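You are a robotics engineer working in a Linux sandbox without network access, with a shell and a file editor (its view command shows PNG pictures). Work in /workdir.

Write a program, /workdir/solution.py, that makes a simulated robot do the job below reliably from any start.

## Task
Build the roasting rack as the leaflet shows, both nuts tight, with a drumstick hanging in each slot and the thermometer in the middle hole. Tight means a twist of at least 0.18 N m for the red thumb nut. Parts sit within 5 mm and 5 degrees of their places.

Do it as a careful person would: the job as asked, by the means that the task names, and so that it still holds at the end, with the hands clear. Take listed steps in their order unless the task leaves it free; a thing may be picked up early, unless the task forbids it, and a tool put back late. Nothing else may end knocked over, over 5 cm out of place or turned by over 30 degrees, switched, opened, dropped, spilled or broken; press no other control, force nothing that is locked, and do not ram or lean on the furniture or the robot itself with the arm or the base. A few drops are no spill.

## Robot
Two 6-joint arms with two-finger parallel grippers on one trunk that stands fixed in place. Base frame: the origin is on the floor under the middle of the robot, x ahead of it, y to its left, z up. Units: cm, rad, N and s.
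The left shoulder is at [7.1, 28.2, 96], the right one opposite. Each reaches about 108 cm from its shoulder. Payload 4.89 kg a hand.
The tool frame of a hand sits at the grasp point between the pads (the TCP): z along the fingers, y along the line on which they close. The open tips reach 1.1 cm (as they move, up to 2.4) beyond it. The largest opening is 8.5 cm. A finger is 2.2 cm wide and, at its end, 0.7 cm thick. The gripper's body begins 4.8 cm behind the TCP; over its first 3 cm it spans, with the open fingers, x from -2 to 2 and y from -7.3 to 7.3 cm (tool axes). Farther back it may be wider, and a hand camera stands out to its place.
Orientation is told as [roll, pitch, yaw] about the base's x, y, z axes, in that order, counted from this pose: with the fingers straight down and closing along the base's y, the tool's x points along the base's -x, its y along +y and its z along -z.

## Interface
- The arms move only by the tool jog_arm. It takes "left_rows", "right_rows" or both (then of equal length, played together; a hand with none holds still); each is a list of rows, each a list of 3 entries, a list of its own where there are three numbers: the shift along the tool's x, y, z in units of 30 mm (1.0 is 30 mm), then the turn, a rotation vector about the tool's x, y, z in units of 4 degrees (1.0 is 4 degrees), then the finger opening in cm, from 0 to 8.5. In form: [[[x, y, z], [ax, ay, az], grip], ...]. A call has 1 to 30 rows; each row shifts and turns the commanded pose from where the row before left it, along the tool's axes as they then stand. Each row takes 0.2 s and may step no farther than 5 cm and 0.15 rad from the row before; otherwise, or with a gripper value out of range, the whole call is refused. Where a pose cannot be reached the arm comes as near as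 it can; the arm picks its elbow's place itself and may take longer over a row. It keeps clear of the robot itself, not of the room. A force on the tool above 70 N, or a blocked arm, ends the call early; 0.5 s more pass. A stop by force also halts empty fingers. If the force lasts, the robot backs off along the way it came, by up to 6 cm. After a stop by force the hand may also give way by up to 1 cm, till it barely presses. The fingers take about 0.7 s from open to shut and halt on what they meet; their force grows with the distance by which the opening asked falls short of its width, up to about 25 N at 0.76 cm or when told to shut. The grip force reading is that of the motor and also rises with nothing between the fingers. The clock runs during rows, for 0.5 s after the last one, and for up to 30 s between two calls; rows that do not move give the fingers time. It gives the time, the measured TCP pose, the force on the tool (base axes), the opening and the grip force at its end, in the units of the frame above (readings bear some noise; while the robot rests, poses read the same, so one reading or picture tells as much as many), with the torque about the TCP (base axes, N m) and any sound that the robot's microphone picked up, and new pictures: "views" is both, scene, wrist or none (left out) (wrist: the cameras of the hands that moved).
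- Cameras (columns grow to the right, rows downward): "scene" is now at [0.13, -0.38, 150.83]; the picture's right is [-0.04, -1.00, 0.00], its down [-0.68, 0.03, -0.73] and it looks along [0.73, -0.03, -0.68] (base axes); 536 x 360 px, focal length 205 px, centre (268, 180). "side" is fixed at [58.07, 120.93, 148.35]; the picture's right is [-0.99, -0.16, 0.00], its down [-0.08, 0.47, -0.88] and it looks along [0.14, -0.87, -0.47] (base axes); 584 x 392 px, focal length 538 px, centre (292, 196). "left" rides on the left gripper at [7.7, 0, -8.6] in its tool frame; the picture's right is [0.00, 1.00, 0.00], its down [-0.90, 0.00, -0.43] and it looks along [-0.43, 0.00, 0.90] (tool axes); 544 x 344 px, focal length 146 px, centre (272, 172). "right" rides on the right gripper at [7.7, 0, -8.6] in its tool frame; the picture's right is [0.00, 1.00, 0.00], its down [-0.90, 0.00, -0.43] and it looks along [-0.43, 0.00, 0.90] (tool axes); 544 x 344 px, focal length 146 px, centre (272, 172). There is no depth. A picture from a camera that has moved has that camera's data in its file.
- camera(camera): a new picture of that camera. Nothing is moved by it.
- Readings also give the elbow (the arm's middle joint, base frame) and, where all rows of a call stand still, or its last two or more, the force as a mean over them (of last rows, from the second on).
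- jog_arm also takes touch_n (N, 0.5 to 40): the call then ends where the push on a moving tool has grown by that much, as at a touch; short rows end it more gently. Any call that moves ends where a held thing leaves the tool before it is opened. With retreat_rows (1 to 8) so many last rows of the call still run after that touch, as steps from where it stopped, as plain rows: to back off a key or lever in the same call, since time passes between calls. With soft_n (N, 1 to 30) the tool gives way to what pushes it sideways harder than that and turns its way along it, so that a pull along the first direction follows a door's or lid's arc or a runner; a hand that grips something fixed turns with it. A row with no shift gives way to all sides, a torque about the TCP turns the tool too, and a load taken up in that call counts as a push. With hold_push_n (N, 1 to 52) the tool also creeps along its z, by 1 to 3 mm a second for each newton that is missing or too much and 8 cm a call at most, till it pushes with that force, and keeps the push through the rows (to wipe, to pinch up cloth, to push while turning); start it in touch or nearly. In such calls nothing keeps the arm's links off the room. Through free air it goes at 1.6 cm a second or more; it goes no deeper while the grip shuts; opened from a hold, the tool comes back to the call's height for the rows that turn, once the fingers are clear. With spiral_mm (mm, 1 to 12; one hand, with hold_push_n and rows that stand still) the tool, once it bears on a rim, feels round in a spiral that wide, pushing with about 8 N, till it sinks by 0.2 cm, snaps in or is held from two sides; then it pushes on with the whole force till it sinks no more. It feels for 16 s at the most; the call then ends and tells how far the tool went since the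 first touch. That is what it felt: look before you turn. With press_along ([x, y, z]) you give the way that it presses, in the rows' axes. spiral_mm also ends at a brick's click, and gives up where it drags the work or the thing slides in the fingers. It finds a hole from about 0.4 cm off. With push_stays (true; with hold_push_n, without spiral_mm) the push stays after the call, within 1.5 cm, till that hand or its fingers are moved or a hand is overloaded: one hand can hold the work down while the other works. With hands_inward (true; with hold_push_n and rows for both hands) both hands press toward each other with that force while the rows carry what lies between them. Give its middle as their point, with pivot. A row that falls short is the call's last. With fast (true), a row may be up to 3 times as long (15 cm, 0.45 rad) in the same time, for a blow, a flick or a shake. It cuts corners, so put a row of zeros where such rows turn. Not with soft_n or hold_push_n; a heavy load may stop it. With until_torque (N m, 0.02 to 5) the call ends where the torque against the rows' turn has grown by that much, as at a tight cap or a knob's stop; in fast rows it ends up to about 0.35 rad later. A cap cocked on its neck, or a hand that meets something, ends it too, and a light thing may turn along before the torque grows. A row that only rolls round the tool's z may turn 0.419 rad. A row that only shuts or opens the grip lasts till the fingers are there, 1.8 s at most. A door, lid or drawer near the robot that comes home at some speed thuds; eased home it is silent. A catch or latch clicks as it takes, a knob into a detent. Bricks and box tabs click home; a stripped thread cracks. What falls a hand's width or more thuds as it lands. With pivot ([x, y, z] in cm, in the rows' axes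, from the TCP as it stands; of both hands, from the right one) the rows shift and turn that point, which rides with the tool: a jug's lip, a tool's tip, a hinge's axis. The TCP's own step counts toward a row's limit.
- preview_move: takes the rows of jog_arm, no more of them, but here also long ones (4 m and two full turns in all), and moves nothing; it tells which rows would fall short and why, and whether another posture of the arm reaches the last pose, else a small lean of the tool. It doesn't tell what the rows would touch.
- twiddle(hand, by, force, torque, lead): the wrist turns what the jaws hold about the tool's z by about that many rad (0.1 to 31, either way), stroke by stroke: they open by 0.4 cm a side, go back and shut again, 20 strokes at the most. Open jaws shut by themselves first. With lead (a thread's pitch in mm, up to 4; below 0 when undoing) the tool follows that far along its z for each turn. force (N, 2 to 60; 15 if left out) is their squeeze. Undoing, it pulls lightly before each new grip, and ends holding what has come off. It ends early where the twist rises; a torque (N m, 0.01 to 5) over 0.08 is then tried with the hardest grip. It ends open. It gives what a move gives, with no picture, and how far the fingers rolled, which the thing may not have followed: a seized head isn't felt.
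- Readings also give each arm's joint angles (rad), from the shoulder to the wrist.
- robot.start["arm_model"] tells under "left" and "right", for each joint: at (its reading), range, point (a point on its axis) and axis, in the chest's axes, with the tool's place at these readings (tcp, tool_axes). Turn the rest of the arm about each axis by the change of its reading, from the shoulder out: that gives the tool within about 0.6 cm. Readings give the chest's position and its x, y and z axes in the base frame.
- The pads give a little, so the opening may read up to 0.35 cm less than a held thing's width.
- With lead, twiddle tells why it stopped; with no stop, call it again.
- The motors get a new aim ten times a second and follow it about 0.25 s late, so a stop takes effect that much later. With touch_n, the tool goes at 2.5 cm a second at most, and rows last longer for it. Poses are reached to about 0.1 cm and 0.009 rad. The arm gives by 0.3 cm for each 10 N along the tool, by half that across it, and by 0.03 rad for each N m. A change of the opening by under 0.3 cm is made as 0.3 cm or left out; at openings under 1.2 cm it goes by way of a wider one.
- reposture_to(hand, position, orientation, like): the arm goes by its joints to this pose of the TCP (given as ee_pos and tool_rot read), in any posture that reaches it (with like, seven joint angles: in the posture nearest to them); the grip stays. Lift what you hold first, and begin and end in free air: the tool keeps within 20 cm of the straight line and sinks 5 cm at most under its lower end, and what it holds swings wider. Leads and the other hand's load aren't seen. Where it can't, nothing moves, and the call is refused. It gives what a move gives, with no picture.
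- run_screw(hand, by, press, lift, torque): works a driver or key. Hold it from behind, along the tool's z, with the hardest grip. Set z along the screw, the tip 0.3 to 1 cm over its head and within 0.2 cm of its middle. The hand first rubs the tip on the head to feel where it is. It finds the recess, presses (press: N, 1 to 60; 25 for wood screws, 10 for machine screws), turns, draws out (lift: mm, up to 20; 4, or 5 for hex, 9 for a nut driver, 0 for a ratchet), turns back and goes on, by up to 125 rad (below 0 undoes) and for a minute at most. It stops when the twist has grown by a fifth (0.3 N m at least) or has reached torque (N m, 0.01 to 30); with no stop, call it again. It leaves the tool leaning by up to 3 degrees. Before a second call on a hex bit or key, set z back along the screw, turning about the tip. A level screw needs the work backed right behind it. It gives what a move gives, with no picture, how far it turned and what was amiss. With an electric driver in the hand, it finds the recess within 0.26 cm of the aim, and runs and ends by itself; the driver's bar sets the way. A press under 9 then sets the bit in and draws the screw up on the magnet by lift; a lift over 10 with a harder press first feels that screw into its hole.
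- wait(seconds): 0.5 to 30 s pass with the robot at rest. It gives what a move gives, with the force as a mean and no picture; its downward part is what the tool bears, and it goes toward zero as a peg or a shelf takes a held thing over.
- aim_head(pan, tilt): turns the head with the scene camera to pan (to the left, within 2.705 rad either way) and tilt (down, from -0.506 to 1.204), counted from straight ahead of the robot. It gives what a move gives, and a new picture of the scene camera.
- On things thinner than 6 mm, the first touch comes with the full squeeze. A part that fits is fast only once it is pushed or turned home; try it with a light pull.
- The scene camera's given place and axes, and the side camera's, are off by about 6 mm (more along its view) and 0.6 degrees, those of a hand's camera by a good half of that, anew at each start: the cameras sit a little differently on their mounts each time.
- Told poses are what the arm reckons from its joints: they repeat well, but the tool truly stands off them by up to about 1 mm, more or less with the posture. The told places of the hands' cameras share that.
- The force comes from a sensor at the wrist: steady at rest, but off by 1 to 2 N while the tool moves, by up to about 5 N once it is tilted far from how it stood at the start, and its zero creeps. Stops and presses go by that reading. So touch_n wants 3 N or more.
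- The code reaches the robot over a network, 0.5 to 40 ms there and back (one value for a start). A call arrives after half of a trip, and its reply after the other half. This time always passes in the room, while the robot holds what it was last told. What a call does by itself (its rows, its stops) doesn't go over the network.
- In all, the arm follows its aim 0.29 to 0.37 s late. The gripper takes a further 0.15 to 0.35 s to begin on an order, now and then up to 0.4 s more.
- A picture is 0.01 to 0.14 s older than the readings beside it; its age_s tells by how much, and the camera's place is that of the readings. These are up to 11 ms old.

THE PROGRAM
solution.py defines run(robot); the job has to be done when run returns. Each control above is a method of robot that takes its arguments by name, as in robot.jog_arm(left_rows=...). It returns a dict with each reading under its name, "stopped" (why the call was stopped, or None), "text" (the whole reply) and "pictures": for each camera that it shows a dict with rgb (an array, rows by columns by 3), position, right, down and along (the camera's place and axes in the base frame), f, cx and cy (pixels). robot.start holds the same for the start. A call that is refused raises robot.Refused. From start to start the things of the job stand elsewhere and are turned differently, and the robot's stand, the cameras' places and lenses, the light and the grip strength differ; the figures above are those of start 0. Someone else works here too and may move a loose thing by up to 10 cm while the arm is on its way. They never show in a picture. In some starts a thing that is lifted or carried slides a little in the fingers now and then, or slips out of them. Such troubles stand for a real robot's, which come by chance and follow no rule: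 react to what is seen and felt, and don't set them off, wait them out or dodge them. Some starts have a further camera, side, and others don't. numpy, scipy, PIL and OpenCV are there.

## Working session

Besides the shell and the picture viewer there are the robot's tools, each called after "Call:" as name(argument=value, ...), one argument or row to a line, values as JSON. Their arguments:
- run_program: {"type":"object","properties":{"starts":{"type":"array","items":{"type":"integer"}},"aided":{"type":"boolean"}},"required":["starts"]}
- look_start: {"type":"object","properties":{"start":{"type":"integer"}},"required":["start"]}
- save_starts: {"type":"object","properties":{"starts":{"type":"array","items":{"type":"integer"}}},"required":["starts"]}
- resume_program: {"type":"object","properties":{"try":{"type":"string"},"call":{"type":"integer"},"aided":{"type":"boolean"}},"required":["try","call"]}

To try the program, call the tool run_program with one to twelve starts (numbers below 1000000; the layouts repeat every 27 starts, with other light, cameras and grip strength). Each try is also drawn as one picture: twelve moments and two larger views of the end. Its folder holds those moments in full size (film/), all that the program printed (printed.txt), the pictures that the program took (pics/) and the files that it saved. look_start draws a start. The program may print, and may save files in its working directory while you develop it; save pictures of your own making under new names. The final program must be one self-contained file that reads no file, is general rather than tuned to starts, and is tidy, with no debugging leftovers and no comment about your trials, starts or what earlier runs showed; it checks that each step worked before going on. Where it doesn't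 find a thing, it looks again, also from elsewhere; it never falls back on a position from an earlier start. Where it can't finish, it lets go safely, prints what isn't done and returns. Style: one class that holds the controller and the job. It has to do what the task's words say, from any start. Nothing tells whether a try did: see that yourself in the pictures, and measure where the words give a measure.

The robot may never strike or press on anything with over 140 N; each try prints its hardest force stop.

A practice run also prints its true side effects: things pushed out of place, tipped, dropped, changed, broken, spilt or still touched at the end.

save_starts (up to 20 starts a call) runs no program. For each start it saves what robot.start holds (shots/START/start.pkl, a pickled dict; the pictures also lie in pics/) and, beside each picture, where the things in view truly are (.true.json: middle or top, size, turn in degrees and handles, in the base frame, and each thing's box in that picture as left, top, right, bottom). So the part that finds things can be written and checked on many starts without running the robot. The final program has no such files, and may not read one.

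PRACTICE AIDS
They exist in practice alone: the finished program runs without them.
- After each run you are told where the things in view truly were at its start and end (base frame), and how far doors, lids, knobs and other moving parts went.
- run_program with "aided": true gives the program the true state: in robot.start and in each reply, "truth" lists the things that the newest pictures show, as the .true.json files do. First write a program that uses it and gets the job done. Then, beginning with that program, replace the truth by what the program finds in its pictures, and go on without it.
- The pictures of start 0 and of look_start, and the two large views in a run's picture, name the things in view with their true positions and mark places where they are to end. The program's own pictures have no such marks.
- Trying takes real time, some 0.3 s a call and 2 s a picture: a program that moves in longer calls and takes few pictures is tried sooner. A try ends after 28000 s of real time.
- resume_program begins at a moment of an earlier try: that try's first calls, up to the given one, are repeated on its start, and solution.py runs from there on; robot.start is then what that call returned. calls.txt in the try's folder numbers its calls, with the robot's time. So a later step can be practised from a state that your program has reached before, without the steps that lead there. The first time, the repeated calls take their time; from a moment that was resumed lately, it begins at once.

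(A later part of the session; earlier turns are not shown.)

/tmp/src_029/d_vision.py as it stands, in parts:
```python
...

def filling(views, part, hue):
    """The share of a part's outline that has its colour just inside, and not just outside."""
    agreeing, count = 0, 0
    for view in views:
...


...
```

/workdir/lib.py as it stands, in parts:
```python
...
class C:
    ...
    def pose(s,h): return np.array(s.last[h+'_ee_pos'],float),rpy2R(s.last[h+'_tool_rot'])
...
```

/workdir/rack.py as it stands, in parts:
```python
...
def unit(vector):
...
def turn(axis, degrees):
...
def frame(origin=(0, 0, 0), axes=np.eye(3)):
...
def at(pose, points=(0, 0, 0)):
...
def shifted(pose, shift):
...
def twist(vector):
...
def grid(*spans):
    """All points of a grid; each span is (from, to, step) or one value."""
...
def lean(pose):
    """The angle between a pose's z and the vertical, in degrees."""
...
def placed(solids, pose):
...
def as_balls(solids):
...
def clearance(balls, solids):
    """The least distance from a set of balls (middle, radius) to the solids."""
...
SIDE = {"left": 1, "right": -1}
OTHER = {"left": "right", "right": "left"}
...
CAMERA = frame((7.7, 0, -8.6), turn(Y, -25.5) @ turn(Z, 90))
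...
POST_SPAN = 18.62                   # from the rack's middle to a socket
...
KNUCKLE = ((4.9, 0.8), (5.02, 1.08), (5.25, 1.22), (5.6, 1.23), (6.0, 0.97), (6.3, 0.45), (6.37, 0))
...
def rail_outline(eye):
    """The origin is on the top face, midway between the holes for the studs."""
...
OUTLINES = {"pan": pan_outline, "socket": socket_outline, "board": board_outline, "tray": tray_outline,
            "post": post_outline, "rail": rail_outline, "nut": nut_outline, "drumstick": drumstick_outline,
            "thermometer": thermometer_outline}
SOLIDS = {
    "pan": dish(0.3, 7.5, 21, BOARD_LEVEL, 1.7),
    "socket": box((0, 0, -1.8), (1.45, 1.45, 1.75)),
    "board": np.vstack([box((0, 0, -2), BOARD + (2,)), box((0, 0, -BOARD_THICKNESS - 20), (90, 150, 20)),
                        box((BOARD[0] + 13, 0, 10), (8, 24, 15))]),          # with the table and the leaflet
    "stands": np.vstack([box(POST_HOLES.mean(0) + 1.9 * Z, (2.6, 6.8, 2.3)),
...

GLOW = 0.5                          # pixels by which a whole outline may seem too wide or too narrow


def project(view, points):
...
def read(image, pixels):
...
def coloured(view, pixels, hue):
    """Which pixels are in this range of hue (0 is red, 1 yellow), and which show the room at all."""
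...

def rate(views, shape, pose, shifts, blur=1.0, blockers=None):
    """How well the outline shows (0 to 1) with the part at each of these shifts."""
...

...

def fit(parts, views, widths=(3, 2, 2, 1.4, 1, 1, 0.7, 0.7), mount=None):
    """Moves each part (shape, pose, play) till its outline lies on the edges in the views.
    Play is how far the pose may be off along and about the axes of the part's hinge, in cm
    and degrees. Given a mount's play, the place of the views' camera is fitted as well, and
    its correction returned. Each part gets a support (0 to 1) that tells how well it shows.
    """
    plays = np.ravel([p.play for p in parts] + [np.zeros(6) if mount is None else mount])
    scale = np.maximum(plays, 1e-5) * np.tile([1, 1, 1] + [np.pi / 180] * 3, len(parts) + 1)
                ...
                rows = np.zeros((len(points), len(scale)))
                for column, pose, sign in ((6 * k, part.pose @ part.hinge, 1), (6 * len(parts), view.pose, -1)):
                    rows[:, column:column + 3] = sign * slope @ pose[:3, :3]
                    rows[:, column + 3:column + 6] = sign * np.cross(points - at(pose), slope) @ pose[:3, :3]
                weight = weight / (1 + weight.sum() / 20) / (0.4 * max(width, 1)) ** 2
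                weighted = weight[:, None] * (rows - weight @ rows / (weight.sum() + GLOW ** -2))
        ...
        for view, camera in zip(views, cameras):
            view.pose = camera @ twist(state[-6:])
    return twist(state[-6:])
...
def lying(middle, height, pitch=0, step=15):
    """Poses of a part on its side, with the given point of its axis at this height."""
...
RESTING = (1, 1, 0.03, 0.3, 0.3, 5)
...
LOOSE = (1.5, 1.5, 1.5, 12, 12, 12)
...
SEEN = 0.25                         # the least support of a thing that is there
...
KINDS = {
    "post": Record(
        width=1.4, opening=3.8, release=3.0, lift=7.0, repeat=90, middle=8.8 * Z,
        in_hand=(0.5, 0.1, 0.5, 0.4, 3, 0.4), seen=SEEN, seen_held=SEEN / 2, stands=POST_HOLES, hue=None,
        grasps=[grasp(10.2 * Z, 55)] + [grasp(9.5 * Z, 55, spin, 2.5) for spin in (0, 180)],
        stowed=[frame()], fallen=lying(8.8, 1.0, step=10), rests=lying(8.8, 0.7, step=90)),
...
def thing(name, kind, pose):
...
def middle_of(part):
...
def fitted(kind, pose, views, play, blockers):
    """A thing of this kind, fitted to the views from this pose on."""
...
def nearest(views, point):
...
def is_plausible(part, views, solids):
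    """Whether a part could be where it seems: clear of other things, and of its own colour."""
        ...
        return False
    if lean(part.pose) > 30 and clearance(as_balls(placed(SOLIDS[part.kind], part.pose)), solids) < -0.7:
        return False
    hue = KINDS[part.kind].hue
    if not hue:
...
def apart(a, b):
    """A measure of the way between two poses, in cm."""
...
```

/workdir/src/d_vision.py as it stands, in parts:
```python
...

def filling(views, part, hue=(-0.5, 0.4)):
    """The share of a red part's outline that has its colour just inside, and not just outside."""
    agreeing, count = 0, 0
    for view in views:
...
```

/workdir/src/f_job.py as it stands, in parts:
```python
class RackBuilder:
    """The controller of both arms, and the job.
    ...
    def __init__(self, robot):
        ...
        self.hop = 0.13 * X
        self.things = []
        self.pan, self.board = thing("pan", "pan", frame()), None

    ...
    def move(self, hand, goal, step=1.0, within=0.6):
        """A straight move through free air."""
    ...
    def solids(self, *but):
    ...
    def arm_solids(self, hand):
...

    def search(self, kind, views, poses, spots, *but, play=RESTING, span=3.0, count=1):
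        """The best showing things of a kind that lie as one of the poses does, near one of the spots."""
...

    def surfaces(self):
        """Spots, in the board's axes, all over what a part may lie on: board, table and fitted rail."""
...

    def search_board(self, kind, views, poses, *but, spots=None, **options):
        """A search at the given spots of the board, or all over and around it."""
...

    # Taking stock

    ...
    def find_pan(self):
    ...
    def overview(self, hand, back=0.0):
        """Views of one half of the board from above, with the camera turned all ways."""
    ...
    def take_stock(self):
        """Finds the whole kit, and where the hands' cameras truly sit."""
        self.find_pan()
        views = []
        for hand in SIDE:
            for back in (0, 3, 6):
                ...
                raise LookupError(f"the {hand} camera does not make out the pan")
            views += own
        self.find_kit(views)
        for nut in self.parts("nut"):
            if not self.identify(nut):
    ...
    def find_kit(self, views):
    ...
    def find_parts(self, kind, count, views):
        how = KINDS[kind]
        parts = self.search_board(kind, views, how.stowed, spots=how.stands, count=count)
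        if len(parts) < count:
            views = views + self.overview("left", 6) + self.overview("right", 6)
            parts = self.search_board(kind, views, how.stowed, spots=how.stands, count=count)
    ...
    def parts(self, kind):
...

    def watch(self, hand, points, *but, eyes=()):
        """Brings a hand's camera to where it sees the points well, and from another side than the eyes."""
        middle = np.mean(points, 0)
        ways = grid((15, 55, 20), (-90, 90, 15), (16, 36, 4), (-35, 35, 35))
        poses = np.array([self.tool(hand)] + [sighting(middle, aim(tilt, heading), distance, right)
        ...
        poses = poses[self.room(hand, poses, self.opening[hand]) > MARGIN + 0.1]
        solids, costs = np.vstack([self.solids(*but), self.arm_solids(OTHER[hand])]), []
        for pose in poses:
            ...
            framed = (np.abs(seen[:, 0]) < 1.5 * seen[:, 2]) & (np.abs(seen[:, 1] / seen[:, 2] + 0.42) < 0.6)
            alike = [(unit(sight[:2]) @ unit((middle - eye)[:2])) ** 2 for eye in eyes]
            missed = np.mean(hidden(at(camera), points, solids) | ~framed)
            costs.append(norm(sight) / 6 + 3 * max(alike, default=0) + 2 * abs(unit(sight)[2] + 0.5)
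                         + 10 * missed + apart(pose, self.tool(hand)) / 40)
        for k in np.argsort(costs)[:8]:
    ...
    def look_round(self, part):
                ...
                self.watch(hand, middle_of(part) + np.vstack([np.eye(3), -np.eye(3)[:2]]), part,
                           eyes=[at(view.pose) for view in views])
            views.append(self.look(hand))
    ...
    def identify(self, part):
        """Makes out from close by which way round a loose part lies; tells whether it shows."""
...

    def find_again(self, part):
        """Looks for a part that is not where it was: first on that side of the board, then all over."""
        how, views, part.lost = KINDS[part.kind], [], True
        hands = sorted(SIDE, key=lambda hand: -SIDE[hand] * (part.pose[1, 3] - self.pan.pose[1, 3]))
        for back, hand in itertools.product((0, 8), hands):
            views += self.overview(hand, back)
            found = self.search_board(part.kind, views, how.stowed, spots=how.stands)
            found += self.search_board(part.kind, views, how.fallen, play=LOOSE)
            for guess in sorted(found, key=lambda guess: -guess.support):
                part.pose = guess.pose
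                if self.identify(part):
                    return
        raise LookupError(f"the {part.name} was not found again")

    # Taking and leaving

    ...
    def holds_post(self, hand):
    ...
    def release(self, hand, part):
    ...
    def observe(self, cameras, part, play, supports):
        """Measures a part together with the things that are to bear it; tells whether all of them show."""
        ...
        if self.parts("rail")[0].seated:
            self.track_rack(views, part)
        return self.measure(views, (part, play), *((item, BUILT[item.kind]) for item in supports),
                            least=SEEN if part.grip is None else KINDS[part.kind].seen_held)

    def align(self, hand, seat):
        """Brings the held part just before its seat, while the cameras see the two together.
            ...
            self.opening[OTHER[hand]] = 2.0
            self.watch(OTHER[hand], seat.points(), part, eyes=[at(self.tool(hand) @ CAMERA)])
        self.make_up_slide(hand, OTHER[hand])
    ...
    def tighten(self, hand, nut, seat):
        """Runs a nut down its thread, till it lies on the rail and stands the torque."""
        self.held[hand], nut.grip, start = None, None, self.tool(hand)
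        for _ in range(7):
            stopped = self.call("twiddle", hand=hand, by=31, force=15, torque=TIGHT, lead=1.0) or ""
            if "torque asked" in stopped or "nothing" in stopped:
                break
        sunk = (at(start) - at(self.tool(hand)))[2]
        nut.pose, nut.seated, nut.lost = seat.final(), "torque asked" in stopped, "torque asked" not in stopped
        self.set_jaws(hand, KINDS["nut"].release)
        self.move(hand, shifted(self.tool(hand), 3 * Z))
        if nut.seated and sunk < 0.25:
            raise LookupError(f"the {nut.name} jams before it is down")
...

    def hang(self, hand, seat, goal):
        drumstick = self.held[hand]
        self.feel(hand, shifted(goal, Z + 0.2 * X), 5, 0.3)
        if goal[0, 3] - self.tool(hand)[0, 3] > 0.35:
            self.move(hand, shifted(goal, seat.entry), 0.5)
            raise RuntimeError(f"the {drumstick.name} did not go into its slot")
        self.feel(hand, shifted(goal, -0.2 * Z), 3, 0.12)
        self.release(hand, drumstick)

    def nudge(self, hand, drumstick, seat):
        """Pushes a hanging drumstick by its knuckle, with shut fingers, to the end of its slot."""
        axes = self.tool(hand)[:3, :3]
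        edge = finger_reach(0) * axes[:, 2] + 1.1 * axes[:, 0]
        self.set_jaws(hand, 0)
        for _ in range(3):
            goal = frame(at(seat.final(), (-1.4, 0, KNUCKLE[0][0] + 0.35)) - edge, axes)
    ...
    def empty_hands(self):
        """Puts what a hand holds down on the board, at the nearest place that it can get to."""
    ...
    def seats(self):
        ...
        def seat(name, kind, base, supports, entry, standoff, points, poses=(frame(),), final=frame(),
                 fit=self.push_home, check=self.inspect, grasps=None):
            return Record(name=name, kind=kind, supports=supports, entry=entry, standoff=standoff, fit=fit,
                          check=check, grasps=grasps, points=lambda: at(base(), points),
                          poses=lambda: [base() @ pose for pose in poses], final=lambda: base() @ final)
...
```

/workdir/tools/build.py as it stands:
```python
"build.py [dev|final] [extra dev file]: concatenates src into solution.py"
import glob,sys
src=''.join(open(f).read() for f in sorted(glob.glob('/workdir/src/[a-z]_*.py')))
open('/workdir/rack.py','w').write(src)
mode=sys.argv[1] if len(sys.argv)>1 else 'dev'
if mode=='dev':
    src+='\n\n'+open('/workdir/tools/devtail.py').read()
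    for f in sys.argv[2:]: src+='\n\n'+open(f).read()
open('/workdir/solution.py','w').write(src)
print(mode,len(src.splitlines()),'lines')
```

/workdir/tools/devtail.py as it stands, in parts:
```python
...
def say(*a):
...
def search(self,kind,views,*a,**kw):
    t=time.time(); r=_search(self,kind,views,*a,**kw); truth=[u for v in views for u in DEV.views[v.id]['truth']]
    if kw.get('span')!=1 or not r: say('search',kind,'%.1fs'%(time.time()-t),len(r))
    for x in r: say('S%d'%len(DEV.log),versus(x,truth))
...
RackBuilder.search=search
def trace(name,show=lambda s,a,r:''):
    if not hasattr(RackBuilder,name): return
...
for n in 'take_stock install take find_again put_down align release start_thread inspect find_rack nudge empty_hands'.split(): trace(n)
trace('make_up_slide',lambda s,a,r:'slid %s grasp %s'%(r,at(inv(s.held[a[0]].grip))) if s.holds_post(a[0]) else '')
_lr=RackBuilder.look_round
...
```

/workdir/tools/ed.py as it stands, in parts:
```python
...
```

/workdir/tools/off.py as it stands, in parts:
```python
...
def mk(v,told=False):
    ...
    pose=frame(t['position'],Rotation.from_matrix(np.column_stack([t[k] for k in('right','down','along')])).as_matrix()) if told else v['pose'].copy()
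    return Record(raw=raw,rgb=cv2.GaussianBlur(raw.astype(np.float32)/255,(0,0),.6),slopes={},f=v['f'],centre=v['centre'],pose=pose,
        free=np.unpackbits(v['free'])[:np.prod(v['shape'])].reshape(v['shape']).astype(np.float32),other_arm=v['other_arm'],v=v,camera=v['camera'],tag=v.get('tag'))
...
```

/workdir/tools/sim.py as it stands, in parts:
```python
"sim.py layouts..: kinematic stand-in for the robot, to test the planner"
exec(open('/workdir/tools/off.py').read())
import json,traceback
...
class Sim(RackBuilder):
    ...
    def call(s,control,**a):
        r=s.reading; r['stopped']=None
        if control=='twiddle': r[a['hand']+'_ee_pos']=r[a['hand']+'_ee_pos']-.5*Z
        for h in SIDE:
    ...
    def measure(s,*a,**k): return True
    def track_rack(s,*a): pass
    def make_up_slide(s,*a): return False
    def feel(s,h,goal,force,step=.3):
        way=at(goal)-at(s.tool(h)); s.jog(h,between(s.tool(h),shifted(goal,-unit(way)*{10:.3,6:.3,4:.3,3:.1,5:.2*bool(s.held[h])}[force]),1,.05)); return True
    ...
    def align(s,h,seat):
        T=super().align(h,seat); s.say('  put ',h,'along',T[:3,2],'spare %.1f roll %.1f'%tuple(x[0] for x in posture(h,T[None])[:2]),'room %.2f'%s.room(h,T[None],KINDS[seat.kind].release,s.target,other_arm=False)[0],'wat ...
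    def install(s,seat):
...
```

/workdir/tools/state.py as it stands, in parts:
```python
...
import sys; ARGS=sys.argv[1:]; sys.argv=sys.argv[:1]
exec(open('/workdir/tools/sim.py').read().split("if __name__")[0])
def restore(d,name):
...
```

View /workdir/v/a.png

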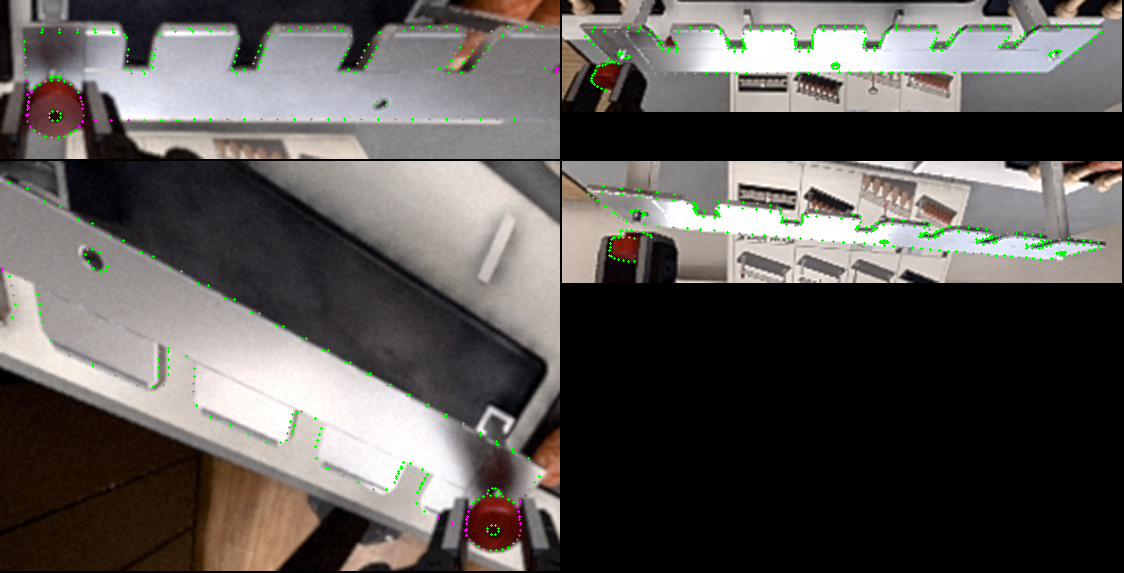

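```bash
cd /workdir; cat > /tmp/e4.py <<'EOF'
exec(open('/workdir/tools/ed.py').read())
sub('d','''def fit(parts, views, widths=(3, 2, 2, 1.4, 1, 1, 0.7, 0.7), mount=None):''','''def fit(parts, views, widths=(3, 2, 2, 1.4, 1, 1, 0.7, 0.7), mount=(0,) * 6):''')
sub('d','''    and degrees. Given a mount's play, the place of the views' camera is fitted as well, and
    its correction returned.''','''    and degrees. Given a mount's play, the camera of all views that are not trusted is fitted as
    well, and its correction returned.''')
sub('d','[np.zeros(6) if mount is None else mount]','[mount]')
sub('d','''((6 * k, part.pose @ part.hinge, 1), (6 * len(parts), view.pose, -1)):''','''((6 * k, part.pose @ part.hinge, 1), (6 * len(parts), view.pose, view.trusted - 1)):''')
sub('d','''            view.pose = camera @ twist(state[-6:])''','''            view.pose = camera if view.trusted else camera @ twist(state[-6:])''')
sub('d','/ (0.4 * max(width, 1)) ** 2','/ ((0.4 * max(width, 1)) ** 2 + (ROUGH * view.f / depth) ** 2)')
sub('d','''too wide or too narrow
''','''too wide or too narrow
ROUGH = 0.0                        # cm by which an edge may lie off its outline
''')
sub('tools/off.py',"slopes={},f=v['f']","slopes={},trusted=False,f=v['f']")
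EOF
python /tmp/e4.py
cat > /tmp/rep.py <<'EOF'
exec(open('/workdir/tools/off.py').read())
import os,pickle
def cases():
    C=[]
    for d in sorted(os.listdir('/workdir/runs')):
        if d[:3] not in('028','029','030') or not os.path.exists('/workdir/runs/%s/log.pkl'%d) or d in('029_start5',): continue
        L=load(d); prev=None; last=None
        for k,e in enumerate(L['log']):
            A=e['after']
            if len(A)==2 and A[1]['kind'] in('rail','socket') and len(e['views'])==2:
                first=last is None or last[0]!=A[0]['name'] or k-last[1]>2
                if first: C.append(dict(run=d,k=k,steps=[],start=prev if A[1]['kind']=='rail' else e['before'][1]))
                C[-1]['steps'].append((e,[L['views'][i] for i in e['views']])); last=(A[0]['name'],k)
            if not(len(A)==1 and A[0]['kind']=='rail' and len(e['views'])==2):
                for a in A:
                    if a['kind']=='rail': prev=a['pose']
    return [c for c in C if len(c['steps'])>=2]
C=cases(); pickle.dump(C,open('/tmp/cases.pkl','wb')); print(len(C))
EOF
python /tmp/rep.py
cat > /tmp/rep2.py <<'EOF'
exec(open('/workdir/tools/off.py').read())
C=pickle.load(open('/tmp/cases.pkl','rb'))
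def relerr(p,s,T):
    if p.kind=='post':
        u=[u for u in T if 'pan' in u['name']]
        if not u: return None
        c=at(s.pose,(.27,-18.62*SIDE[s.name[:-7]],-1.8))-u[0]['centre']
        return c-err(p,T)
    r=err(s,T)-err(p,T)
    if p.kind=='nut':
        sd=np.sign(p.pose[1,3]-s.pose[1,3]); h=at(s.pose,(0,sd*POST_SPAN,0)); P=[u['centre'] for u in T if 'post' in u['name'] and abs(u['centre'][1]-h[1])<3]
        if not P: return None
        r[:2]=(h-P[0]-err(p,T))[:2]
    return r
def run(mode,mount=(0,)*6,play=None,rough=0,local=None,show=0):
    global ROUGH; ROUGH=rough; R={}
    for c in C:
        sp=c['start']; corr=frame(); pb=None
        for e,vs in c['steps'][:2]:
            V=[mk(v) for v in vs]; V[0].trusted=True; T=[u for v in vs for u in v['truth']]
            if mode=='log': p,s=[unsnap(a) for a in e['after']]; continue
            tool=vs[0]['tool']; g=inv(tool)@e['before'][0] if pb is None else pb
            p=unsnap(e['after'][0],tool@g); s=unsnap(e['after'][1],sp); p.hinge=inv(g); s.hinge=inv(s.pose)@frame(middle_of(s))
            if s.kind=='rail':
                s.play=play
                if local:
                    mid=at(inv(s.pose),at(p.pose))[1]
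                    s.shape=lambda eye:(lambda o:o[np.abs(o[:,1]-mid)<local])(rail_outline(eye))
            p.play=KINDS[p.kind].in_hand
            fit([p,s],V,mount=mount); sp=s.pose; pb=inv(tool)@p.pose
        r=relerr(p,s,T)
        if r is not None and np.isfinite(r).all() and norm(r)<1.2: R.setdefault(p.kind,[]).append(r)
        if show and r is not None and norm(r[:2])>.27: print(c['run'],c['k'],p.kind,r)
    print(mode,mount,play,rough,local)
    for k,r in R.items():
        r=np.array(r); print('   %-11s n %3d mean %s rms %s  worst xy %s'%(k,len(r),r.mean(0),np.sqrt((r**2).mean(0)),np.abs(r[:,:2]).max(0)),flush=True)
exec(sys.argv[1])
EOF
export OMP_NUM_THREADS=1; P="(.3,.3,.05,.1,.3,.6)"; M="(.15,.15,.15,.3,.3,.3)"
(python /tmp/rep2.py "run('log'); run('new',play=$P); run('new',$M,$P)" > /tmp/a.txt & python /tmp/rep2.py "run('new',$M,$P,.03); run('new',$M,$P,.03,9)" > /tmp/b.txt; wait); cat /tmp/a.txt /tmp/b.txt
```

```text
166
log (0, 0, 0, 0, 0, 0) None 0 None
   post        n  38 mean [-0.06  0.01 -0.05] rms [0.1  0.04 0.19]  worst xy [0.25 0.07]
   nut         n  35 mean [-0.02  0.02  0.08] rms [0.18 0.14 0.14]  worst xy [0.4  0.31]
   drumstick   n  81 mean [ 0.05  0.05 -0.05] rms [0.09 0.13 0.09]  worst xy [0.29 0.34]
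   thermometer n  12 mean [ 0.02 -0.01 -0.06] rms [0.1  0.08 0.1 ]  worst xy [0.19 0.13]
new (0, 0, 0, 0, 0, 0) (0.3, 0.3, 0.05, 0.1, 0.3, 0.6) 0 None
   post        n  38 mean [-0.06  0.01 -0.05] rms [0.1  0.04 0.19]  worst xy [0.26 0.07]
   nut         n  35 mean [-0.04  0.02  0.09] rms [0.16 0.14 0.14]  worst xy [0.4 0.3]
   drumstick   n  81 mean [ 0.05  0.06 -0.06] rms [0.09 0.14 0.1 ]  worst xy [0.27 0.37]
   thermometer n  12 mean [ 0.02 -0.02 -0.06] rms [0.1  0.08 0.1 ]  worst xy [0.19 0.13]
new (0.15, 0.15, 0.15, 0.3, 0.3, 0.3) (0.3, 0.3, 0.05, 0.1, 0.3, 0.6) 0 None
   post        n  38 mean [-0.06  0.01 -0.03] rms [0.1  0.04 0.19]  worst xy [0.29 0.07]
   nut         n  35 mean [-0.02 -0.02  0.08] rms [0.15 0.15 0.14]  worst xy [0.3  0.29]
   drumstick   n  81 mean [-0.01  0.07 -0.13] rms [0.09 0.18 0.16]  worst xy [0.28 0.41]
   thermometer n  12 mean [ 0.03 -0.01 -0.07] rms [0.09 0.06 0.09]  worst xy [0.15 0.11]
new (0.15, 0.15, 0.15, 0.3, 0.3, 0.3) (0.3, 0.3, 0.05, 0.1, 0.3, 0.6) 0.03 None
   post        n  38 mean [-0.06  0.01 -0.03] rms [0.1  0.04 0.19]  worst xy [0.29 0.07]
   nut         n  35 mean [-0.01 -0.03  0.07] rms [0.15 0.15 0.13]  worst xy [0.29 0.28]
   drumstick   n  81 mean [-0.01  0.06 -0.11] rms [0.08 0.15 0.14]  worst xy [0.27 0.33]
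   thermometer n  12 mean [ 0.03 -0.01 -0.07] rms [0.08 0.05 0.09]  worst xy [0.1  0.12]
new (0.15, 0.15, 0.15, 0.3, 0.3, 0.3) (0.3, 0.3, 0.05, 0.1, 0.3, 0.6) 0.03 9
   post        n  38 mean [-0.06  0.01 -0.03] rms [0.1  0.04 0.19]  worst xy [0.29 0.07]
   nut         n  35 mean [-0.06  0.01  0.04] rms [0.16 0.15 0.11]  worst xy [0.42 0.28]
   drumstick   n  81 mean [ 0.    0.04 -0.04] rms [0.1  0.14 0.11]  worst xy [0.38 0.4 ]
   thermometer n  12 mean [ 0.03 -0.   -0.08] rms [0.08 0.04 0.1 ]  worst xy [0.13 0.11]
```

```bash
cd /workdir; export OMP_NUM_THREADS=1; P="(.1,.1,.05,.1,.3,.3)"; (python /tmp/rep2.py "run('new',play=$P,rough=.03)" > /tmp/a.txt & python /tmp/rep2.py "run('new',play=(.3,.3,.05,.1,.3,.6),rough=.06)" > /tmp/b.txt; wait); cat /tmp/a.txt /tmp/b.txt; grep -n -i 'twiddle' -A6 runs/030_start131/printed.txt | head; ls runs/030_start131; grep -n twiddle runs/030_start131/calls.txt
```

```text
new (0, 0, 0, 0, 0, 0) (0.1, 0.1, 0.05, 0.1, 0.3, 0.3) 0.03 None
   post        n  38 mean [-0.06  0.01 -0.04] rms [0.1  0.04 0.19]  worst xy [0.26 0.07]
   nut         n  35 mean [-0.05  0.02  0.09] rms [0.16 0.14 0.14]  worst xy [0.42 0.31]
   drumstick   n  81 mean [ 0.06  0.06 -0.07] rms [0.1  0.14 0.11]  worst xy [0.31 0.33]
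   thermometer n  12 mean [ 0.03 -0.03 -0.08] rms [0.1  0.07 0.11]  worst xy [0.19 0.13]
new (0, 0, 0, 0, 0, 0) (0.3, 0.3, 0.05, 0.1, 0.3, 0.6) 0.06 None
   post        n  38 mean [-0.06  0.01 -0.03] rms [0.1  0.04 0.19]  worst xy [0.28 0.07]
   nut         n  35 mean [-0.06  0.01  0.1 ] rms [0.15 0.14 0.14]  worst xy [0.42 0.32]
   drumstick   n  81 mean [ 0.06  0.05 -0.07] rms [0.11 0.14 0.11]  worst xy [0.34 0.33]
   thermometer n  12 mean [ 0.02 -0.04 -0.08] rms [0.11 0.08 0.1 ]  worst xy [0.18 0.13]
calls.txt
dev.txt
film
film.png
log.pkl
pics
printed.txt
solution.py
214:214 401.6 s twiddle
215:215 466.2 s twiddle
216:216 502.7 s twiddle
256:256 627.5 s twiddle
257:257 693.2 s twiddle
258:258 729.3 s twiddle
```

```bash
cd /workdir; cp /tmp/src_029/d_vision.py src/d_vision.py; cat > /tmp/e5.py <<'EOF'
exec(open('/workdir/tools/ed.py').read())
sub('d','''def filling(views, part, hue):
    """The share of a part's outline that has its colour just inside, and not just outside."""
''','''def filling(views, part, hue=(-0.5, 0.4)):
    """The share of a red part's outline that has its colour just inside, and not just outside."""
''')
EOF
python /tmp/e5.py; grep -rh -i 'rolled' runs/*/printed.txt | head -3 | cut -c1-900; grep -n 'rolled' -r runs/00* runs/01* --include=*.txt -l | head
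```

```text
  TXT ['fingers rolled: 18.5', 'strokes: 7']
  TXT ['fingers rolled: 15.708', 'strokes: 6']
  TXT ['fingers rolled: 3.526', 'strokes: 4', 'stopped: the twist at the wrist rose to the torque asked for']
runs/009_start1/printed.txt
runs/010_start1/printed.txt
runs/018_start3/printed.txt
```

```bash
cd /workdir; cat > /tmp/e6.py <<'EOF'
exec(open('/workdir/tools/ed.py').read())
sub('f','''    def watch(self, hand, points, *but, eyes=()):
        """Brings a hand's camera to where it sees the points well, and from another side than the eyes."""
        middle = np.mean(points, 0)
        ways = grid((15, 55, 20), (-90, 90, 15), (16, 36, 4), (-35, 35, 35))''','''    def watch(self, hand, points, part, across):
        """Brings a hand's camera to where it sees the points of a part well, and across the given directions."""
        middle = np.mean(points, 0)
        ways = grid((-5, 55, 20), (-90, 90, 15), (16, 36, 4), (-35, 35, 35))''')
sub('f','np.vstack([self.solids(*but), self.arm_solids(OTHER[hand])]), []','np.vstack([self.solids(part), self.arm_solids(OTHER[hand])]), []')
sub('f','''            alike = [(unit(sight[:2]) @ unit((middle - eye)[:2])) ** 2 for eye in eyes]
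''','''            alike = max([(unit(sight) @ unit(direction)) ** 2 for direction in across], default=0)
''')
sub('f','''            costs.append(norm(sight) / 6 + 3 * max(alike, default=0) + 2 * abs(unit(sight)[2] + 0.5)
                         + 10 * missed + apart(pose, self.tool(hand)) / 40)''','''            costs.append(norm(sight) / 6 + 5 * alike + 2 * abs(unit(sight)[2] + 0.5) + 10 * missed
                         + apart(pose, self.tool(hand)) / 40)''')
sub('f','''                           eyes=[at(view.pose) for view in views])''','''                           [middle_of(part) - at(view.pose) for view in views])''')
sub('f','''            self.watch(OTHER[hand], seat.points(), part, eyes=[at(self.tool(hand) @ CAMERA)])''','''            unsure = Y if part.kind == "drumstick" else seat.points()[0] - at(self.tool(hand) @ CAMERA)
            self.watch(OTHER[hand], seat.points(), part, [unsure])''')
sub('f','''            self.track_rack(views, part)
        return''','''            self.track_rack(views, part)
        if part.kind == "drumstick" and part.grip is not None:
            pivoted = [part.pose @ inv(part.grip) @ frame(axes=turn(Y, a)) @ part.grip for a in range(-24, 25, 4)]
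            part.pose = max(pivoted, key=lambda pose: rate(views, part.shape, pose, np.zeros((1, 3)))[0])
        return''')
cut('f','    def hang(self','    def nudge(','''    def hang(self, hand, seat, goal):
        """Slides a drumstick into its slot; it may pivot in the soft grip, so a look tells if it went in."""
        drumstick, aside = self.held[hand], (0, 0.25, -0.25)[seat.misses % 3] * Y
        self.move(hand, shifted(goal, aside + seat.entry), 0.5, 0.3)
        self.feel(hand, shifted(goal, aside + Z + 0.2 * X), 5, 0.3)
        self.observe(SIDE, drumstick, KINDS["drumstick"].in_hand, [])
        neck = at(inv(seat.final()) @ drumstick.pose, KNUCKLE[0][0] * Z)
        if neck[0] < -0.9:
            seat.misses += 1
            self.move(hand, shifted(goal, seat.entry), 0.5)
            raise RuntimeError(f"the {drumstick.name} did not go into its slot")
        self.feel(hand, shifted(goal, aside - 0.2 * Z), 3, 0.12)
        self.release(hand, drumstick)

''')
sub('f','''check=check, grasps=grasps, points''','''check=check, grasps=grasps, misses=0, points''')
sub('f','''        self.held[hand], nut.grip, start = None, None, self.tool(hand)
''','''        self.held[hand], nut.grip, rolled = None, None, 0
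''')
sub('f','''lead=1.0) or ""
''','''lead=1.0) or ""
            rolled += self.reading["fingers rolled"]
''')
sub('f','''        sunk = (at(start) - at(self.tool(hand)))[2]
''','')
sub('f','if nut.seated and sunk < 0.25:','if nut.seated and rolled < 15:')
sub('tools/sim.py',"r[a['hand']+'_ee_pos']=r[a['hand']+'_ee_pos']-.5*Z","r['fingers rolled']=37")
sub('tools/sim.py',"    def track_rack(s,*a): pass\n","    def track_rack(s,*a): pass\n    def observe(s,*a): return True\n")
sub('tools/sim.py',"'watcher %.0f'%norm(at(s.tool(OTHER[h])@CAMERA)-at(s.held[h].pose)))","'watcher',np.round(at(s.tool(OTHER[h])@CAMERA)-(seat.points()[0] if len(seat.points()) else 0)))")
EOF
python /tmp/e6.py; python tools/build.py dev; export OMP_NUM_THREADS=1; (python tools/sim.py 5 -v > /tmp/a.txt & python tools/sim.py 4 -v > /tmp/b.txt; wait); cat /tmp/a.txt /tmp/b.txt | grep -v take | sed 's/along.*watcher//' | paste -sd' ' | sed 's/  */ /g; s/the /\n/g' | cut -c1-140
cat > solution.py <<'EOF'
def run(robot):
    r=robot.twiddle(hand='left',by=1,force=15,torque=.28,lead=1.0)
    print([k for k in r if 'left_' not in k and 'right_' not in k], repr(r.get('fingers rolled')), r['stopped'])
EOF
```

```text
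dev 1681 lines

post in 
right socket put right [ 2. 23. 7.] 
post in 
left socket put left [ -4. -23. 7.] 
rail put right [ 47. 45. 124.] 
right nut put right [-15. 18. 7.] 
left nut put down [ 73. -16. 75.4] put left [ 2. -23. 7.] 
drumstick in slot 3 put right [-13. -2. 12.] 
drumstick in slot 2 put right [-13. 1. 12.] 
drumstick in slot 1 put right [-14. 3. 10.] 
drumstick in slot 4 put left [-13. -1. 12.] 
drumstick in slot 5 put left [-13. -1. 12.] 
drumstick in slot 6 put left [-13. -1. 12.] 
thermometer put right [ 2. 23. 6.] 5 [89.23 -4. ] 426s cpu 63 low 0.18 
left nut put_down/put_down/feel right board ball [0.75 1.62 1.98 0.36] row 3/4 relays 1 
post in 
right socket put left [ 2. -19. 6.] 
post in 
left socket put left [ 0. -23. 9.] 
rail put left [ 47. -45. 124.] 
right nut put right [ 2. 23. 7.] 
left nut put left [-19. -14. 7.] 
drumstick in slot 3 put right [-13. 2. 12.] 
drumstick in slot 2 put right [-13. 1. 12.] 
drumstick in slot 1 put right [-13. 1. 12.] 
drumstick in slot 4 put left [-13. -1. 12.] 
drumstick in slot 5 put left [-13. -1. 12.] 
drumstick in slot 6 put left [-14. -3. 10.] 
thermometer put right [ 7. 18. 5.]
```

Call:
run_program(
  starts=[0],
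  aided=true,
)

```text
start 0: the program ran to its end; ended at 3 s after 1 calls; force stops 0; side effects: none; picture: runs/031_start0/film.png
truly, at the start (base frame, cm): rack post middle [70.5, 39.5, 84.6], turned -90.0 degrees; rack post middle [70.5, 32.5, 84.6], turned -90.0 degrees; slotted rail middle [97.0, 1.0, 77.0], turned -90.0 degrees; spiced drumstick middle [87.0, 41.0, 77.9], turned -90.0 degrees; spiced drumstick middle [87.0, 34.4, 77.9], turned -90.0 degrees; spiced drumstick middle [87.0, 27.8, 77.9], turned -90.0 degrees; spiced drumstick middle [87.0, -25.8, 77.9], turned -90.0 degrees; spiced drumstick middle [87.0, -32.4, 77.9], turned -90.0 degrees; spiced drumstick middle [87.0, -39.0, 77.9], turned -90.0 degrees; oven thermometer middle [70.5, -37.5, 80.1], turned -90.0 degrees; red thumb nut middle [66.9, 0.5, 76.2], turned -21.0 degrees; red thumb nut middle [68.0, -14.7, 76.2], turned -77.0 degrees; ribbed meat tray middle [87.0, 34.4, 76.3], turned -90.0 degrees
truly, at the end (base frame, cm): rack post middle [70.5, 39.5, 84.6], turned -90.0 degrees; rack post middle [70.5, 32.5, 84.6], turned -90.0 degrees; slotted rail middle [97.0, 1.0, 77.0], turned -90.0 degrees; spiced drumstick middle [87.0, 41.0, 77.9], turned -90.0 degrees; spiced drumstick middle [87.0, 34.4, 77.9], turned -90.0 degrees; spiced drumstick middle [87.0, 27.8, 77.9], turned -90.0 degrees; spiced drumstick middle [87.0, -25.8, 77.9], turned -90.0 degrees; spiced drumstick middle [87.0, -32.4, 77.9], turned -90.0 degrees; spiced drumstick middle [87.0, -39.0, 77.9], turned -90.0 degrees; oven thermometer middle [70.5, -37.5, 80.1], turned -90.0 degrees; red thumb nut middle [66.9, 0.5, 76.2], turned -21.0 degrees; red thumb nut middle [68.0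, -14.7, 76.2], turned -77.0 degrees; ribbed meat tray middle [87.0, 34.4, 76.3], turned -90.0 degrees
['stopped', 'text', 'time', 'chest position', 'chest axes', 'head pan, tilt', 'fingers rolled', 'strokes', 'truth', 'pictures'] 0.0 the jaws are shut, and hold nothing
```

```bash
cd /workdir; cat > /tmp/f1.py <<'EOF'
exec(open('/workdir/tools/off.py').read())
L=load('030_start115'); j=job()
j.things=[unsnap(t) for t in L['things']]; j.pan,j.board=j.parts('pan')[0],j.parts('board')[0]; j.parts('rail')[0].seated=True
p=[t for t in j.things if t.name=='drumstick 6'][0]; p.lost=True
e=[e for e in L['log'] if not e['after'] and len(e['views'])>2][0]; V=[mk(L['views'][i]) for i in e['views']]
T=[u for v in V for u in v.v['truth']]; print([u for u in T if 'drum' in u['name'] and u['centre'][0]<76][:1])
for pitches in ((-7,),(8,),(22,)):
    t=time.time(); r=j.search_board('drumstick',V,sum([lying(-3,2.4,a) for a in pitches],[]),play=LOOSE)
    print(pitches,[(x.support,err(x,T),lean(x.pose)) for x in r],time.time()-t)
pt=np.array([72.9,5.4,78.2]); ims=[]
for v in V:
    c=project(v,pt)[0]; l,t=np.clip(c-(70,50),0,(404,244)).astype(int); ims.append(overlay(v,r,2,(l,t,l+140,t+100)))
save('v/a.png',ims,4)
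EOF
python /tmp/f1.py
```

```text
[{'name': 'spiced drumstick', 'centre': [72.9, 5.4, 78.2], 'size': [4.3, 4.3, 12.6], 'yaw': -92.0, 'tilt': 106, 'foot_top_z': [73.9, 82.5]}]
(-7,) [] 27.812100410461426
(8,) [] 28.24352216720581
(22,) [] 27.55608820915222
```

View /workdir/v/a.png

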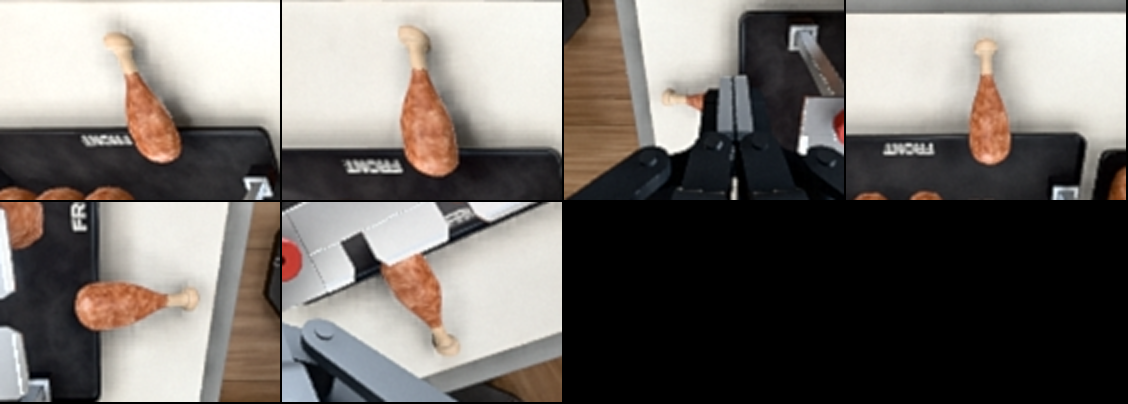

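```bash
cd /workdir; cat > /tmp/e7.py <<'EOF'
exec(open('/workdir/tools/ed.py').read())
cut('f','    def search_board(self','    # Taking stock','''    def search_board(self, kind, views, poses, spots=None, **options):
        """A search at the given spots of the board, or all over and around it."""
        spots = at(self.board.pose, self.surfaces() if spots is None else spots)
        spots = spots[np.min([norm(spots - at(view.pose), axis=1) for view in views], 0) < 48]
        if kind in KINDS and KINDS[kind].hue:
            points = spots[:, None] + grid((-3, 3, 1), (-3, 3, 1), (0, 2, 1))
            votes = sum(coloured(view, project(view, points)[0], KINDS[kind].hue)[0].astype(int) for view in views)
            spots = spots[votes.max(1, initial=0) >= min(len(views), 2)]
        poses = [frame(axes=self.board.pose[:3, :3]) @ pose for pose in poses]
        return self.search(kind, views, poses, spots, **options)

    def search_fallen(self, kind, views):
        """Parts that may lie on anything: single views give hints, and all of them tell height and slope."""
        found = []
        for view in views:
            for hint in self.search_board(kind, [view], KINDS[kind].fallen, count=2):
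                middle = middle_of(hint)
                sight = (at(view.pose) - middle) / (at(view.pose) - middle)[2]
                poses = [frame(axes=turn(np.cross(sight, hint.pose[:3, 2]), slope)) @ shifted(hint.pose, -middle)
                         for slope in range(-24, 25, 8)]
                spots = middle + np.arange(-1.5, 5, 0.75)[:, None] * sight
                found += self.search(kind, views, poses, spots, play=LOOSE, span=1.5)
        return found

''')
EOF
python /tmp/e7.py; cat > /tmp/f1.py <<'EOF'
exec(open('/workdir/tools/off.py').read())
L=load('030_start115'); j=job()
j.things=[unsnap(t) for t in L['things']]; j.pan,j.board=j.parts('pan')[0],j.parts('board')[0]; j.parts('rail')[0].seated=True
p=[t for t in j.things if t.name=='drumstick 6'][0]; p.lost=True
e=[e for e in L['log'] if not e['after'] and len(e['views'])>2][0]; V=[mk(L['views'][i]) for i in e['views']]
T=[u for v in V for u in v.v['truth']]
t=time.time(); r=j.search_fallen('drumstick',V)
for x in r: print('%.2f'%x.support,middle_of(x),err(x,T),'%.0f'%lean(x.pose))
print(time.time()-t)
for k in ('post','thermometer','nut'):
    t=time.time(); r=j.search_fallen(k,V); print(k,[('%.2f'%x.support,middle_of(x)) for x in r],time.time()-t)
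EOF
OMP_NUM_THREADS=1 python /tmp/f1.py
```

```text
0.26 [77.29  5.58 79.55] [5.82 0.26 1.77] 73
15.039531707763672
post [('0.31', array([86.84, 20.32, 76.08])), ('0.58', array([78.57, 31.09, 74.67])), ('0.31', array([90.87,  8.1 , 77.08])), ('0.27', array([94.81, 30.12, 77.79])), ('0.27', array([88.14,  7.74, 78.32])), ('0.31', array([91.8 , 10.97, 78.58])), ('0.79', array([ 87.16, -12.24,  80.75])), ('0.32', array([78.27, 29.28, 76.66])), ('0.37', array([86.7 ,  9.15, 80.12])), ('0.55', array([87.08, -5.02, 80.6 ]))] 71.29576349258423
thermometer [('0.30', array([79.05, 38.47, 77.29])), ('0.29', array([79.16, 18.71, 78.11])), ('0.27', array([ 86.79, -13.24,  93.34])), ('0.26', array([101.1 ,  24.88,  75.84])), ('0.27', array([65.17, 24.19, 79.53])), ('0.31', array([83.21, -1.18, 83.17])), ('0.31', array([87.05, -8.18, 82.36]))] 60.53372263908386
nut [] 1.2864460945129395
```

```bash
cd /workdir; cat > /tmp/e8.py <<'EOF'
exec(open('/workdir/tools/ed.py').read())
cut('f','    def search(self, kind','    def surfaces(self):','''    def search(self, kind, views, poses, spots, *but, play=RESTING, span=3.0, count=1, earlier=()):
        """The best showing things of a kind that lie as one of the poses does, near one of the spots.

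        What showed in the earlier views as well does not count.
        """
        step = min(span / 7, 0.4)
        shifts = grid((-span, span, step), (-span, span, step), 0)
        shape, blockers, hits, tried, found = OUTLINES[kind], self.solids(*but), [], [], []
        for spot, pose in itertools.product(spots, poses):
            now, then = (rate(nearest(some, spot), shape, shifted(pose, spot), shifts, blockers=blockers)
                         for some in (views, earlier))
            best = (now - then).argmax()
            hits.append((now[best] - then[best], shifted(pose, spot + shifts[best])))
        for _, pose in sorted(hits, key=lambda hit: -hit[0]):
            if len(tried) < 6 + 3 * count and all(apart(pose, other) > 3 for other in tried):
                if kind not in KINDS or is_plausible(thing(kind, kind, pose), views, blockers):
                    item = fitted(kind, pose, nearest(views, at(pose)), play, blockers)
                    item.support -= rate(nearest(earlier, at(pose)), shape, item.pose, blockers=blockers)[0]
                    tried.append(pose)
                    found.append(item)
        chosen = []
        for item in sorted(found, key=lambda item: -item.support):
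            taken = any(norm(middle_of(item) - middle_of(other)) < (12 if kind == "tray" else 2.4) for other in chosen)
            if item.support >= SEEN and not taken and len(chosen) < count:
                item.name = f"{kind} {len(chosen) + 1}" if count > 1 else kind
                chosen.append(item)
        return chosen

''')
sub('d','def rate(views, shape, pose, shifts, blur=1.0, blockers=None):','def rate(views, shape, pose, shifts=np.zeros((1, 3)), blur=1.0, blockers=None):')
sub('f','pose, np.zeros((1, 3)))[0])','pose)[0])')
sub('f','''        found = []
        for view in views:
            for hint in self.search_board(kind, [view], KINDS[kind].fallen, count=2):''','''        how, found = KINDS[kind], []
        earlier = [] if how.hue else self.survey
        for view in views:
            alike = sorted(earlier, key=lambda other: apart(other.pose, view.pose))[:1]
            for hint in self.search_board(kind, [view], how.fallen, count=2, earlier=alike):''')
sub('f','play=LOOSE, span=1.5)','play=LOOSE, span=1.5, earlier=earlier)')
sub('f','''        self.things = []
''','''        self.things, self.survey = [], []
''')
sub('f','''        self.find_pan()
        views = []
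''','''        self.find_pan()
''')
sub('f','''            views += own
        self.find_kit(views)
''','''            self.survey += own
        self.find_kit(self.survey)
''')
sub('e','''    if lean(part.pose) > 30 and clearance(as_balls(placed(SOLIDS[part.kind], part.pose)), solids) < -0.7:
        return False
''','''    sunk_in = clearance(as_balls(placed(SOLIDS[part.kind], part.pose)), solids) < -0.7
    if sunk_in and lean(part.pose) > 30 and len(views) > 1:
        return False
''')
cut('f','    def find_again(self, part):','    # Taking and leaving','''    def find_again(self, part):
        """Looks for a part that is not where it was: first on that side of the board, then all over."""
        how, views, part.lost = KINDS[part.kind], [], True
        hands = sorted(SIDE, key=lambda hand: -SIDE[hand] * (part.pose[1, 3] - self.pan.pose[1, 3]))
        for back, hand in itertools.product((0, 8), hands):
            views = views[-6:] + self.overview(hand, back)
            found = self.search_board(part.kind, views, how.stowed, how.stands) + self.search_fallen(part.kind, views)
            for guess in sorted(found, key=lambda guess: -guess.support)[:2]:
                part.pose = guess.pose
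                if self.identify(part):
                    return
        raise LookupError(f"the {part.name} was not found again")

''')
sub('f','how.stowed, spots=how.stands, count=count)\n        if len(parts) < count:\n            views','how.stowed, how.stands, count=count)\n        if len(parts) < count:\n            views')
sub('f','how.stowed, spots=how.stands, count=count)','how.stowed, how.stands, count=count)')
sub('tools/devtail.py',"    if kw.get('span')!=1 or not r: say(","    if kw.get('span')==1.5 or len(views)==1 and kind!='rail': return r\n    if kw.get('span')!=1 or not r: say(")
sub('tools/devtail.py',"def trace(name,","""_sf=RackBuilder.search_fallen
def sf(self,kind,views):
    t=time.time(); r=_sf(self,kind,views); truth=[u for v in views for u in DEV.views[v.id]['truth']]
    say('F%d fallen'%len(DEV.log),kind,'%.1fs'%(time.time()-t),len(r))
    for x in sorted(r,key=lambda x:-x.support)[:3]: say('  ',versus(x,truth))
    DEV.log.append(dict(views=[v.id for v in views],before=[x.pose for x in r],after=[snap(x) for x in r],fallen=kind,things=[dict(snap(t),lost=t.lost,seated=t.seated) for t in self.things],survey=[v.id for v in self.survey]))
    return r
RackBuilder.search_fallen=sf
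def trace(name,""")
sub('tools/devtail.py',"trace('make_up_slide',lambda s,a,r:'slid %s grasp %s'%(r,at(inv(s.held[a[0]].grip))) if s.holds_post(a[0]) else '')","""_ms=RackBuilder.make_up_slide
def ms(s,h,*a):
    r=_ms(s,h,*a)
    if r: say('SLID grasp',at(inv(s.held[h].grip)))
    return r
RackBuilder.make_up_slide=ms""")
EOF
python /tmp/e8.py; sed -i "s/^p=\[t for t in j.things/j.survey=[mk(L['views'][i]) for i in L['log'][0]['views']]; print(len(j.survey))\n&/" /tmp/f1.py; OMP_NUM_THREADS=1 python /tmp/f1.py
cat > tools/stress.py <<'EOF'
# ---- stress: the wrapper drops parts at random moments of the carry ----
import os
RNG=np.random.default_rng(int.from_bytes(os.urandom(4),'little'))
CHANCE=dict(post=.5,rail=.25,nut=.3,drumstick=.45,thermometer=.7)
DEV.fuse=None; DEV.done=set()
_close=RackBuilder.close_on
def close(s,h,p):
    _close(s,h,p); DEV.fuse=None
    if DEV.seat not in DEV.done and RNG.random()<CHANCE[p.kind]:
        DEV.done.add(DEV.seat); DEV.fuse=int(RNG.integers(3,8) if RNG.random()<.3 else RNG.integers(8,{'post':60,'thermometer':40}.get(p.kind,32)))
RackBuilder.close_on=close
_call=RackBuilder.call
def call(s,control,**a):
    h=next((h for h in SIDE if s.held[h] and h+'_rows' in a),None)
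    if h and DEV.fuse is not None and 'hold_push_n' not in a:
        rows=a[h+'_rows']
        if DEV.fuse<len(rows):
            if DEV.fuse: _call(s,control,**dict(a,**{h+'_rows':rows[:DEV.fuse]}))
            DEV.fuse=None; p=s.held[h]; say('DROP',p.name,middle_of(p)); z=[[0,0,0],[0,0,0]]
            for g in (KINDS[p.kind].width+.5,rows[0][2]):
                _call(s,'jog_arm',**{h+'_rows':[z+[g]]}); _call(s,'wait',seconds=.5)
            return 'dropped'
        DEV.fuse-=len(rows)
    return _call(s,control,**a)
RackBuilder.call=call
_rel=RackBuilder.release
def rel(s,*a): DEV.fuse=None; return _rel(s,*a)
RackBuilder.release=rel
_inst2=RackBuilder.install
def inst2(s,seat):
    DEV.seat=seat.name; DEV.bad=0
    try: _inst2(s,seat)
    except (RuntimeError,LookupError) as e:
        print('GAVE UP',seat.name,e)
        if seat.kind in('post','rail'): raise
        s.empty_hands()
        for p in s.parts(seat.kind):
            if p.lost: s.things=[t for t in s.things if t is not p]
RackBuilder.install=inst2
EOF
python tools/build.py dev tools/stress.py; python -c "import solution"
```

```text
12
0.50 [74.54  5.44 78.67] [ 0.21 -0.05  0.02] 108
0.50 [74.54  5.44 78.68] [ 0.21 -0.05  0.02] 108
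0.49 [74.53  5.44 78.68] [ 0.2  -0.04  0.04] 107
0.50 [74.55  5.44 78.67] [ 0.22 -0.05  0.02] 108
0.49 [74.53  5.44 78.68] [ 0.2  -0.04  0.04] 107
0.26 [77.25  5.61 79.56] [5.78 0.28 1.81] 73
24.936145067214966
post [('0.38', array([87.1 ,  0.01, 80.21])), ('0.75', array([ 87.4 , -15.22,  77.46]))] 144.26825547218323
thermometer [('0.32', array([77.07,  5.6 , 79.39])), ('0.29', array([86.98, -5.68, 82.92]))] 120.90151929855347
nut [] 1.494581937789917
dev 1756 lines
```

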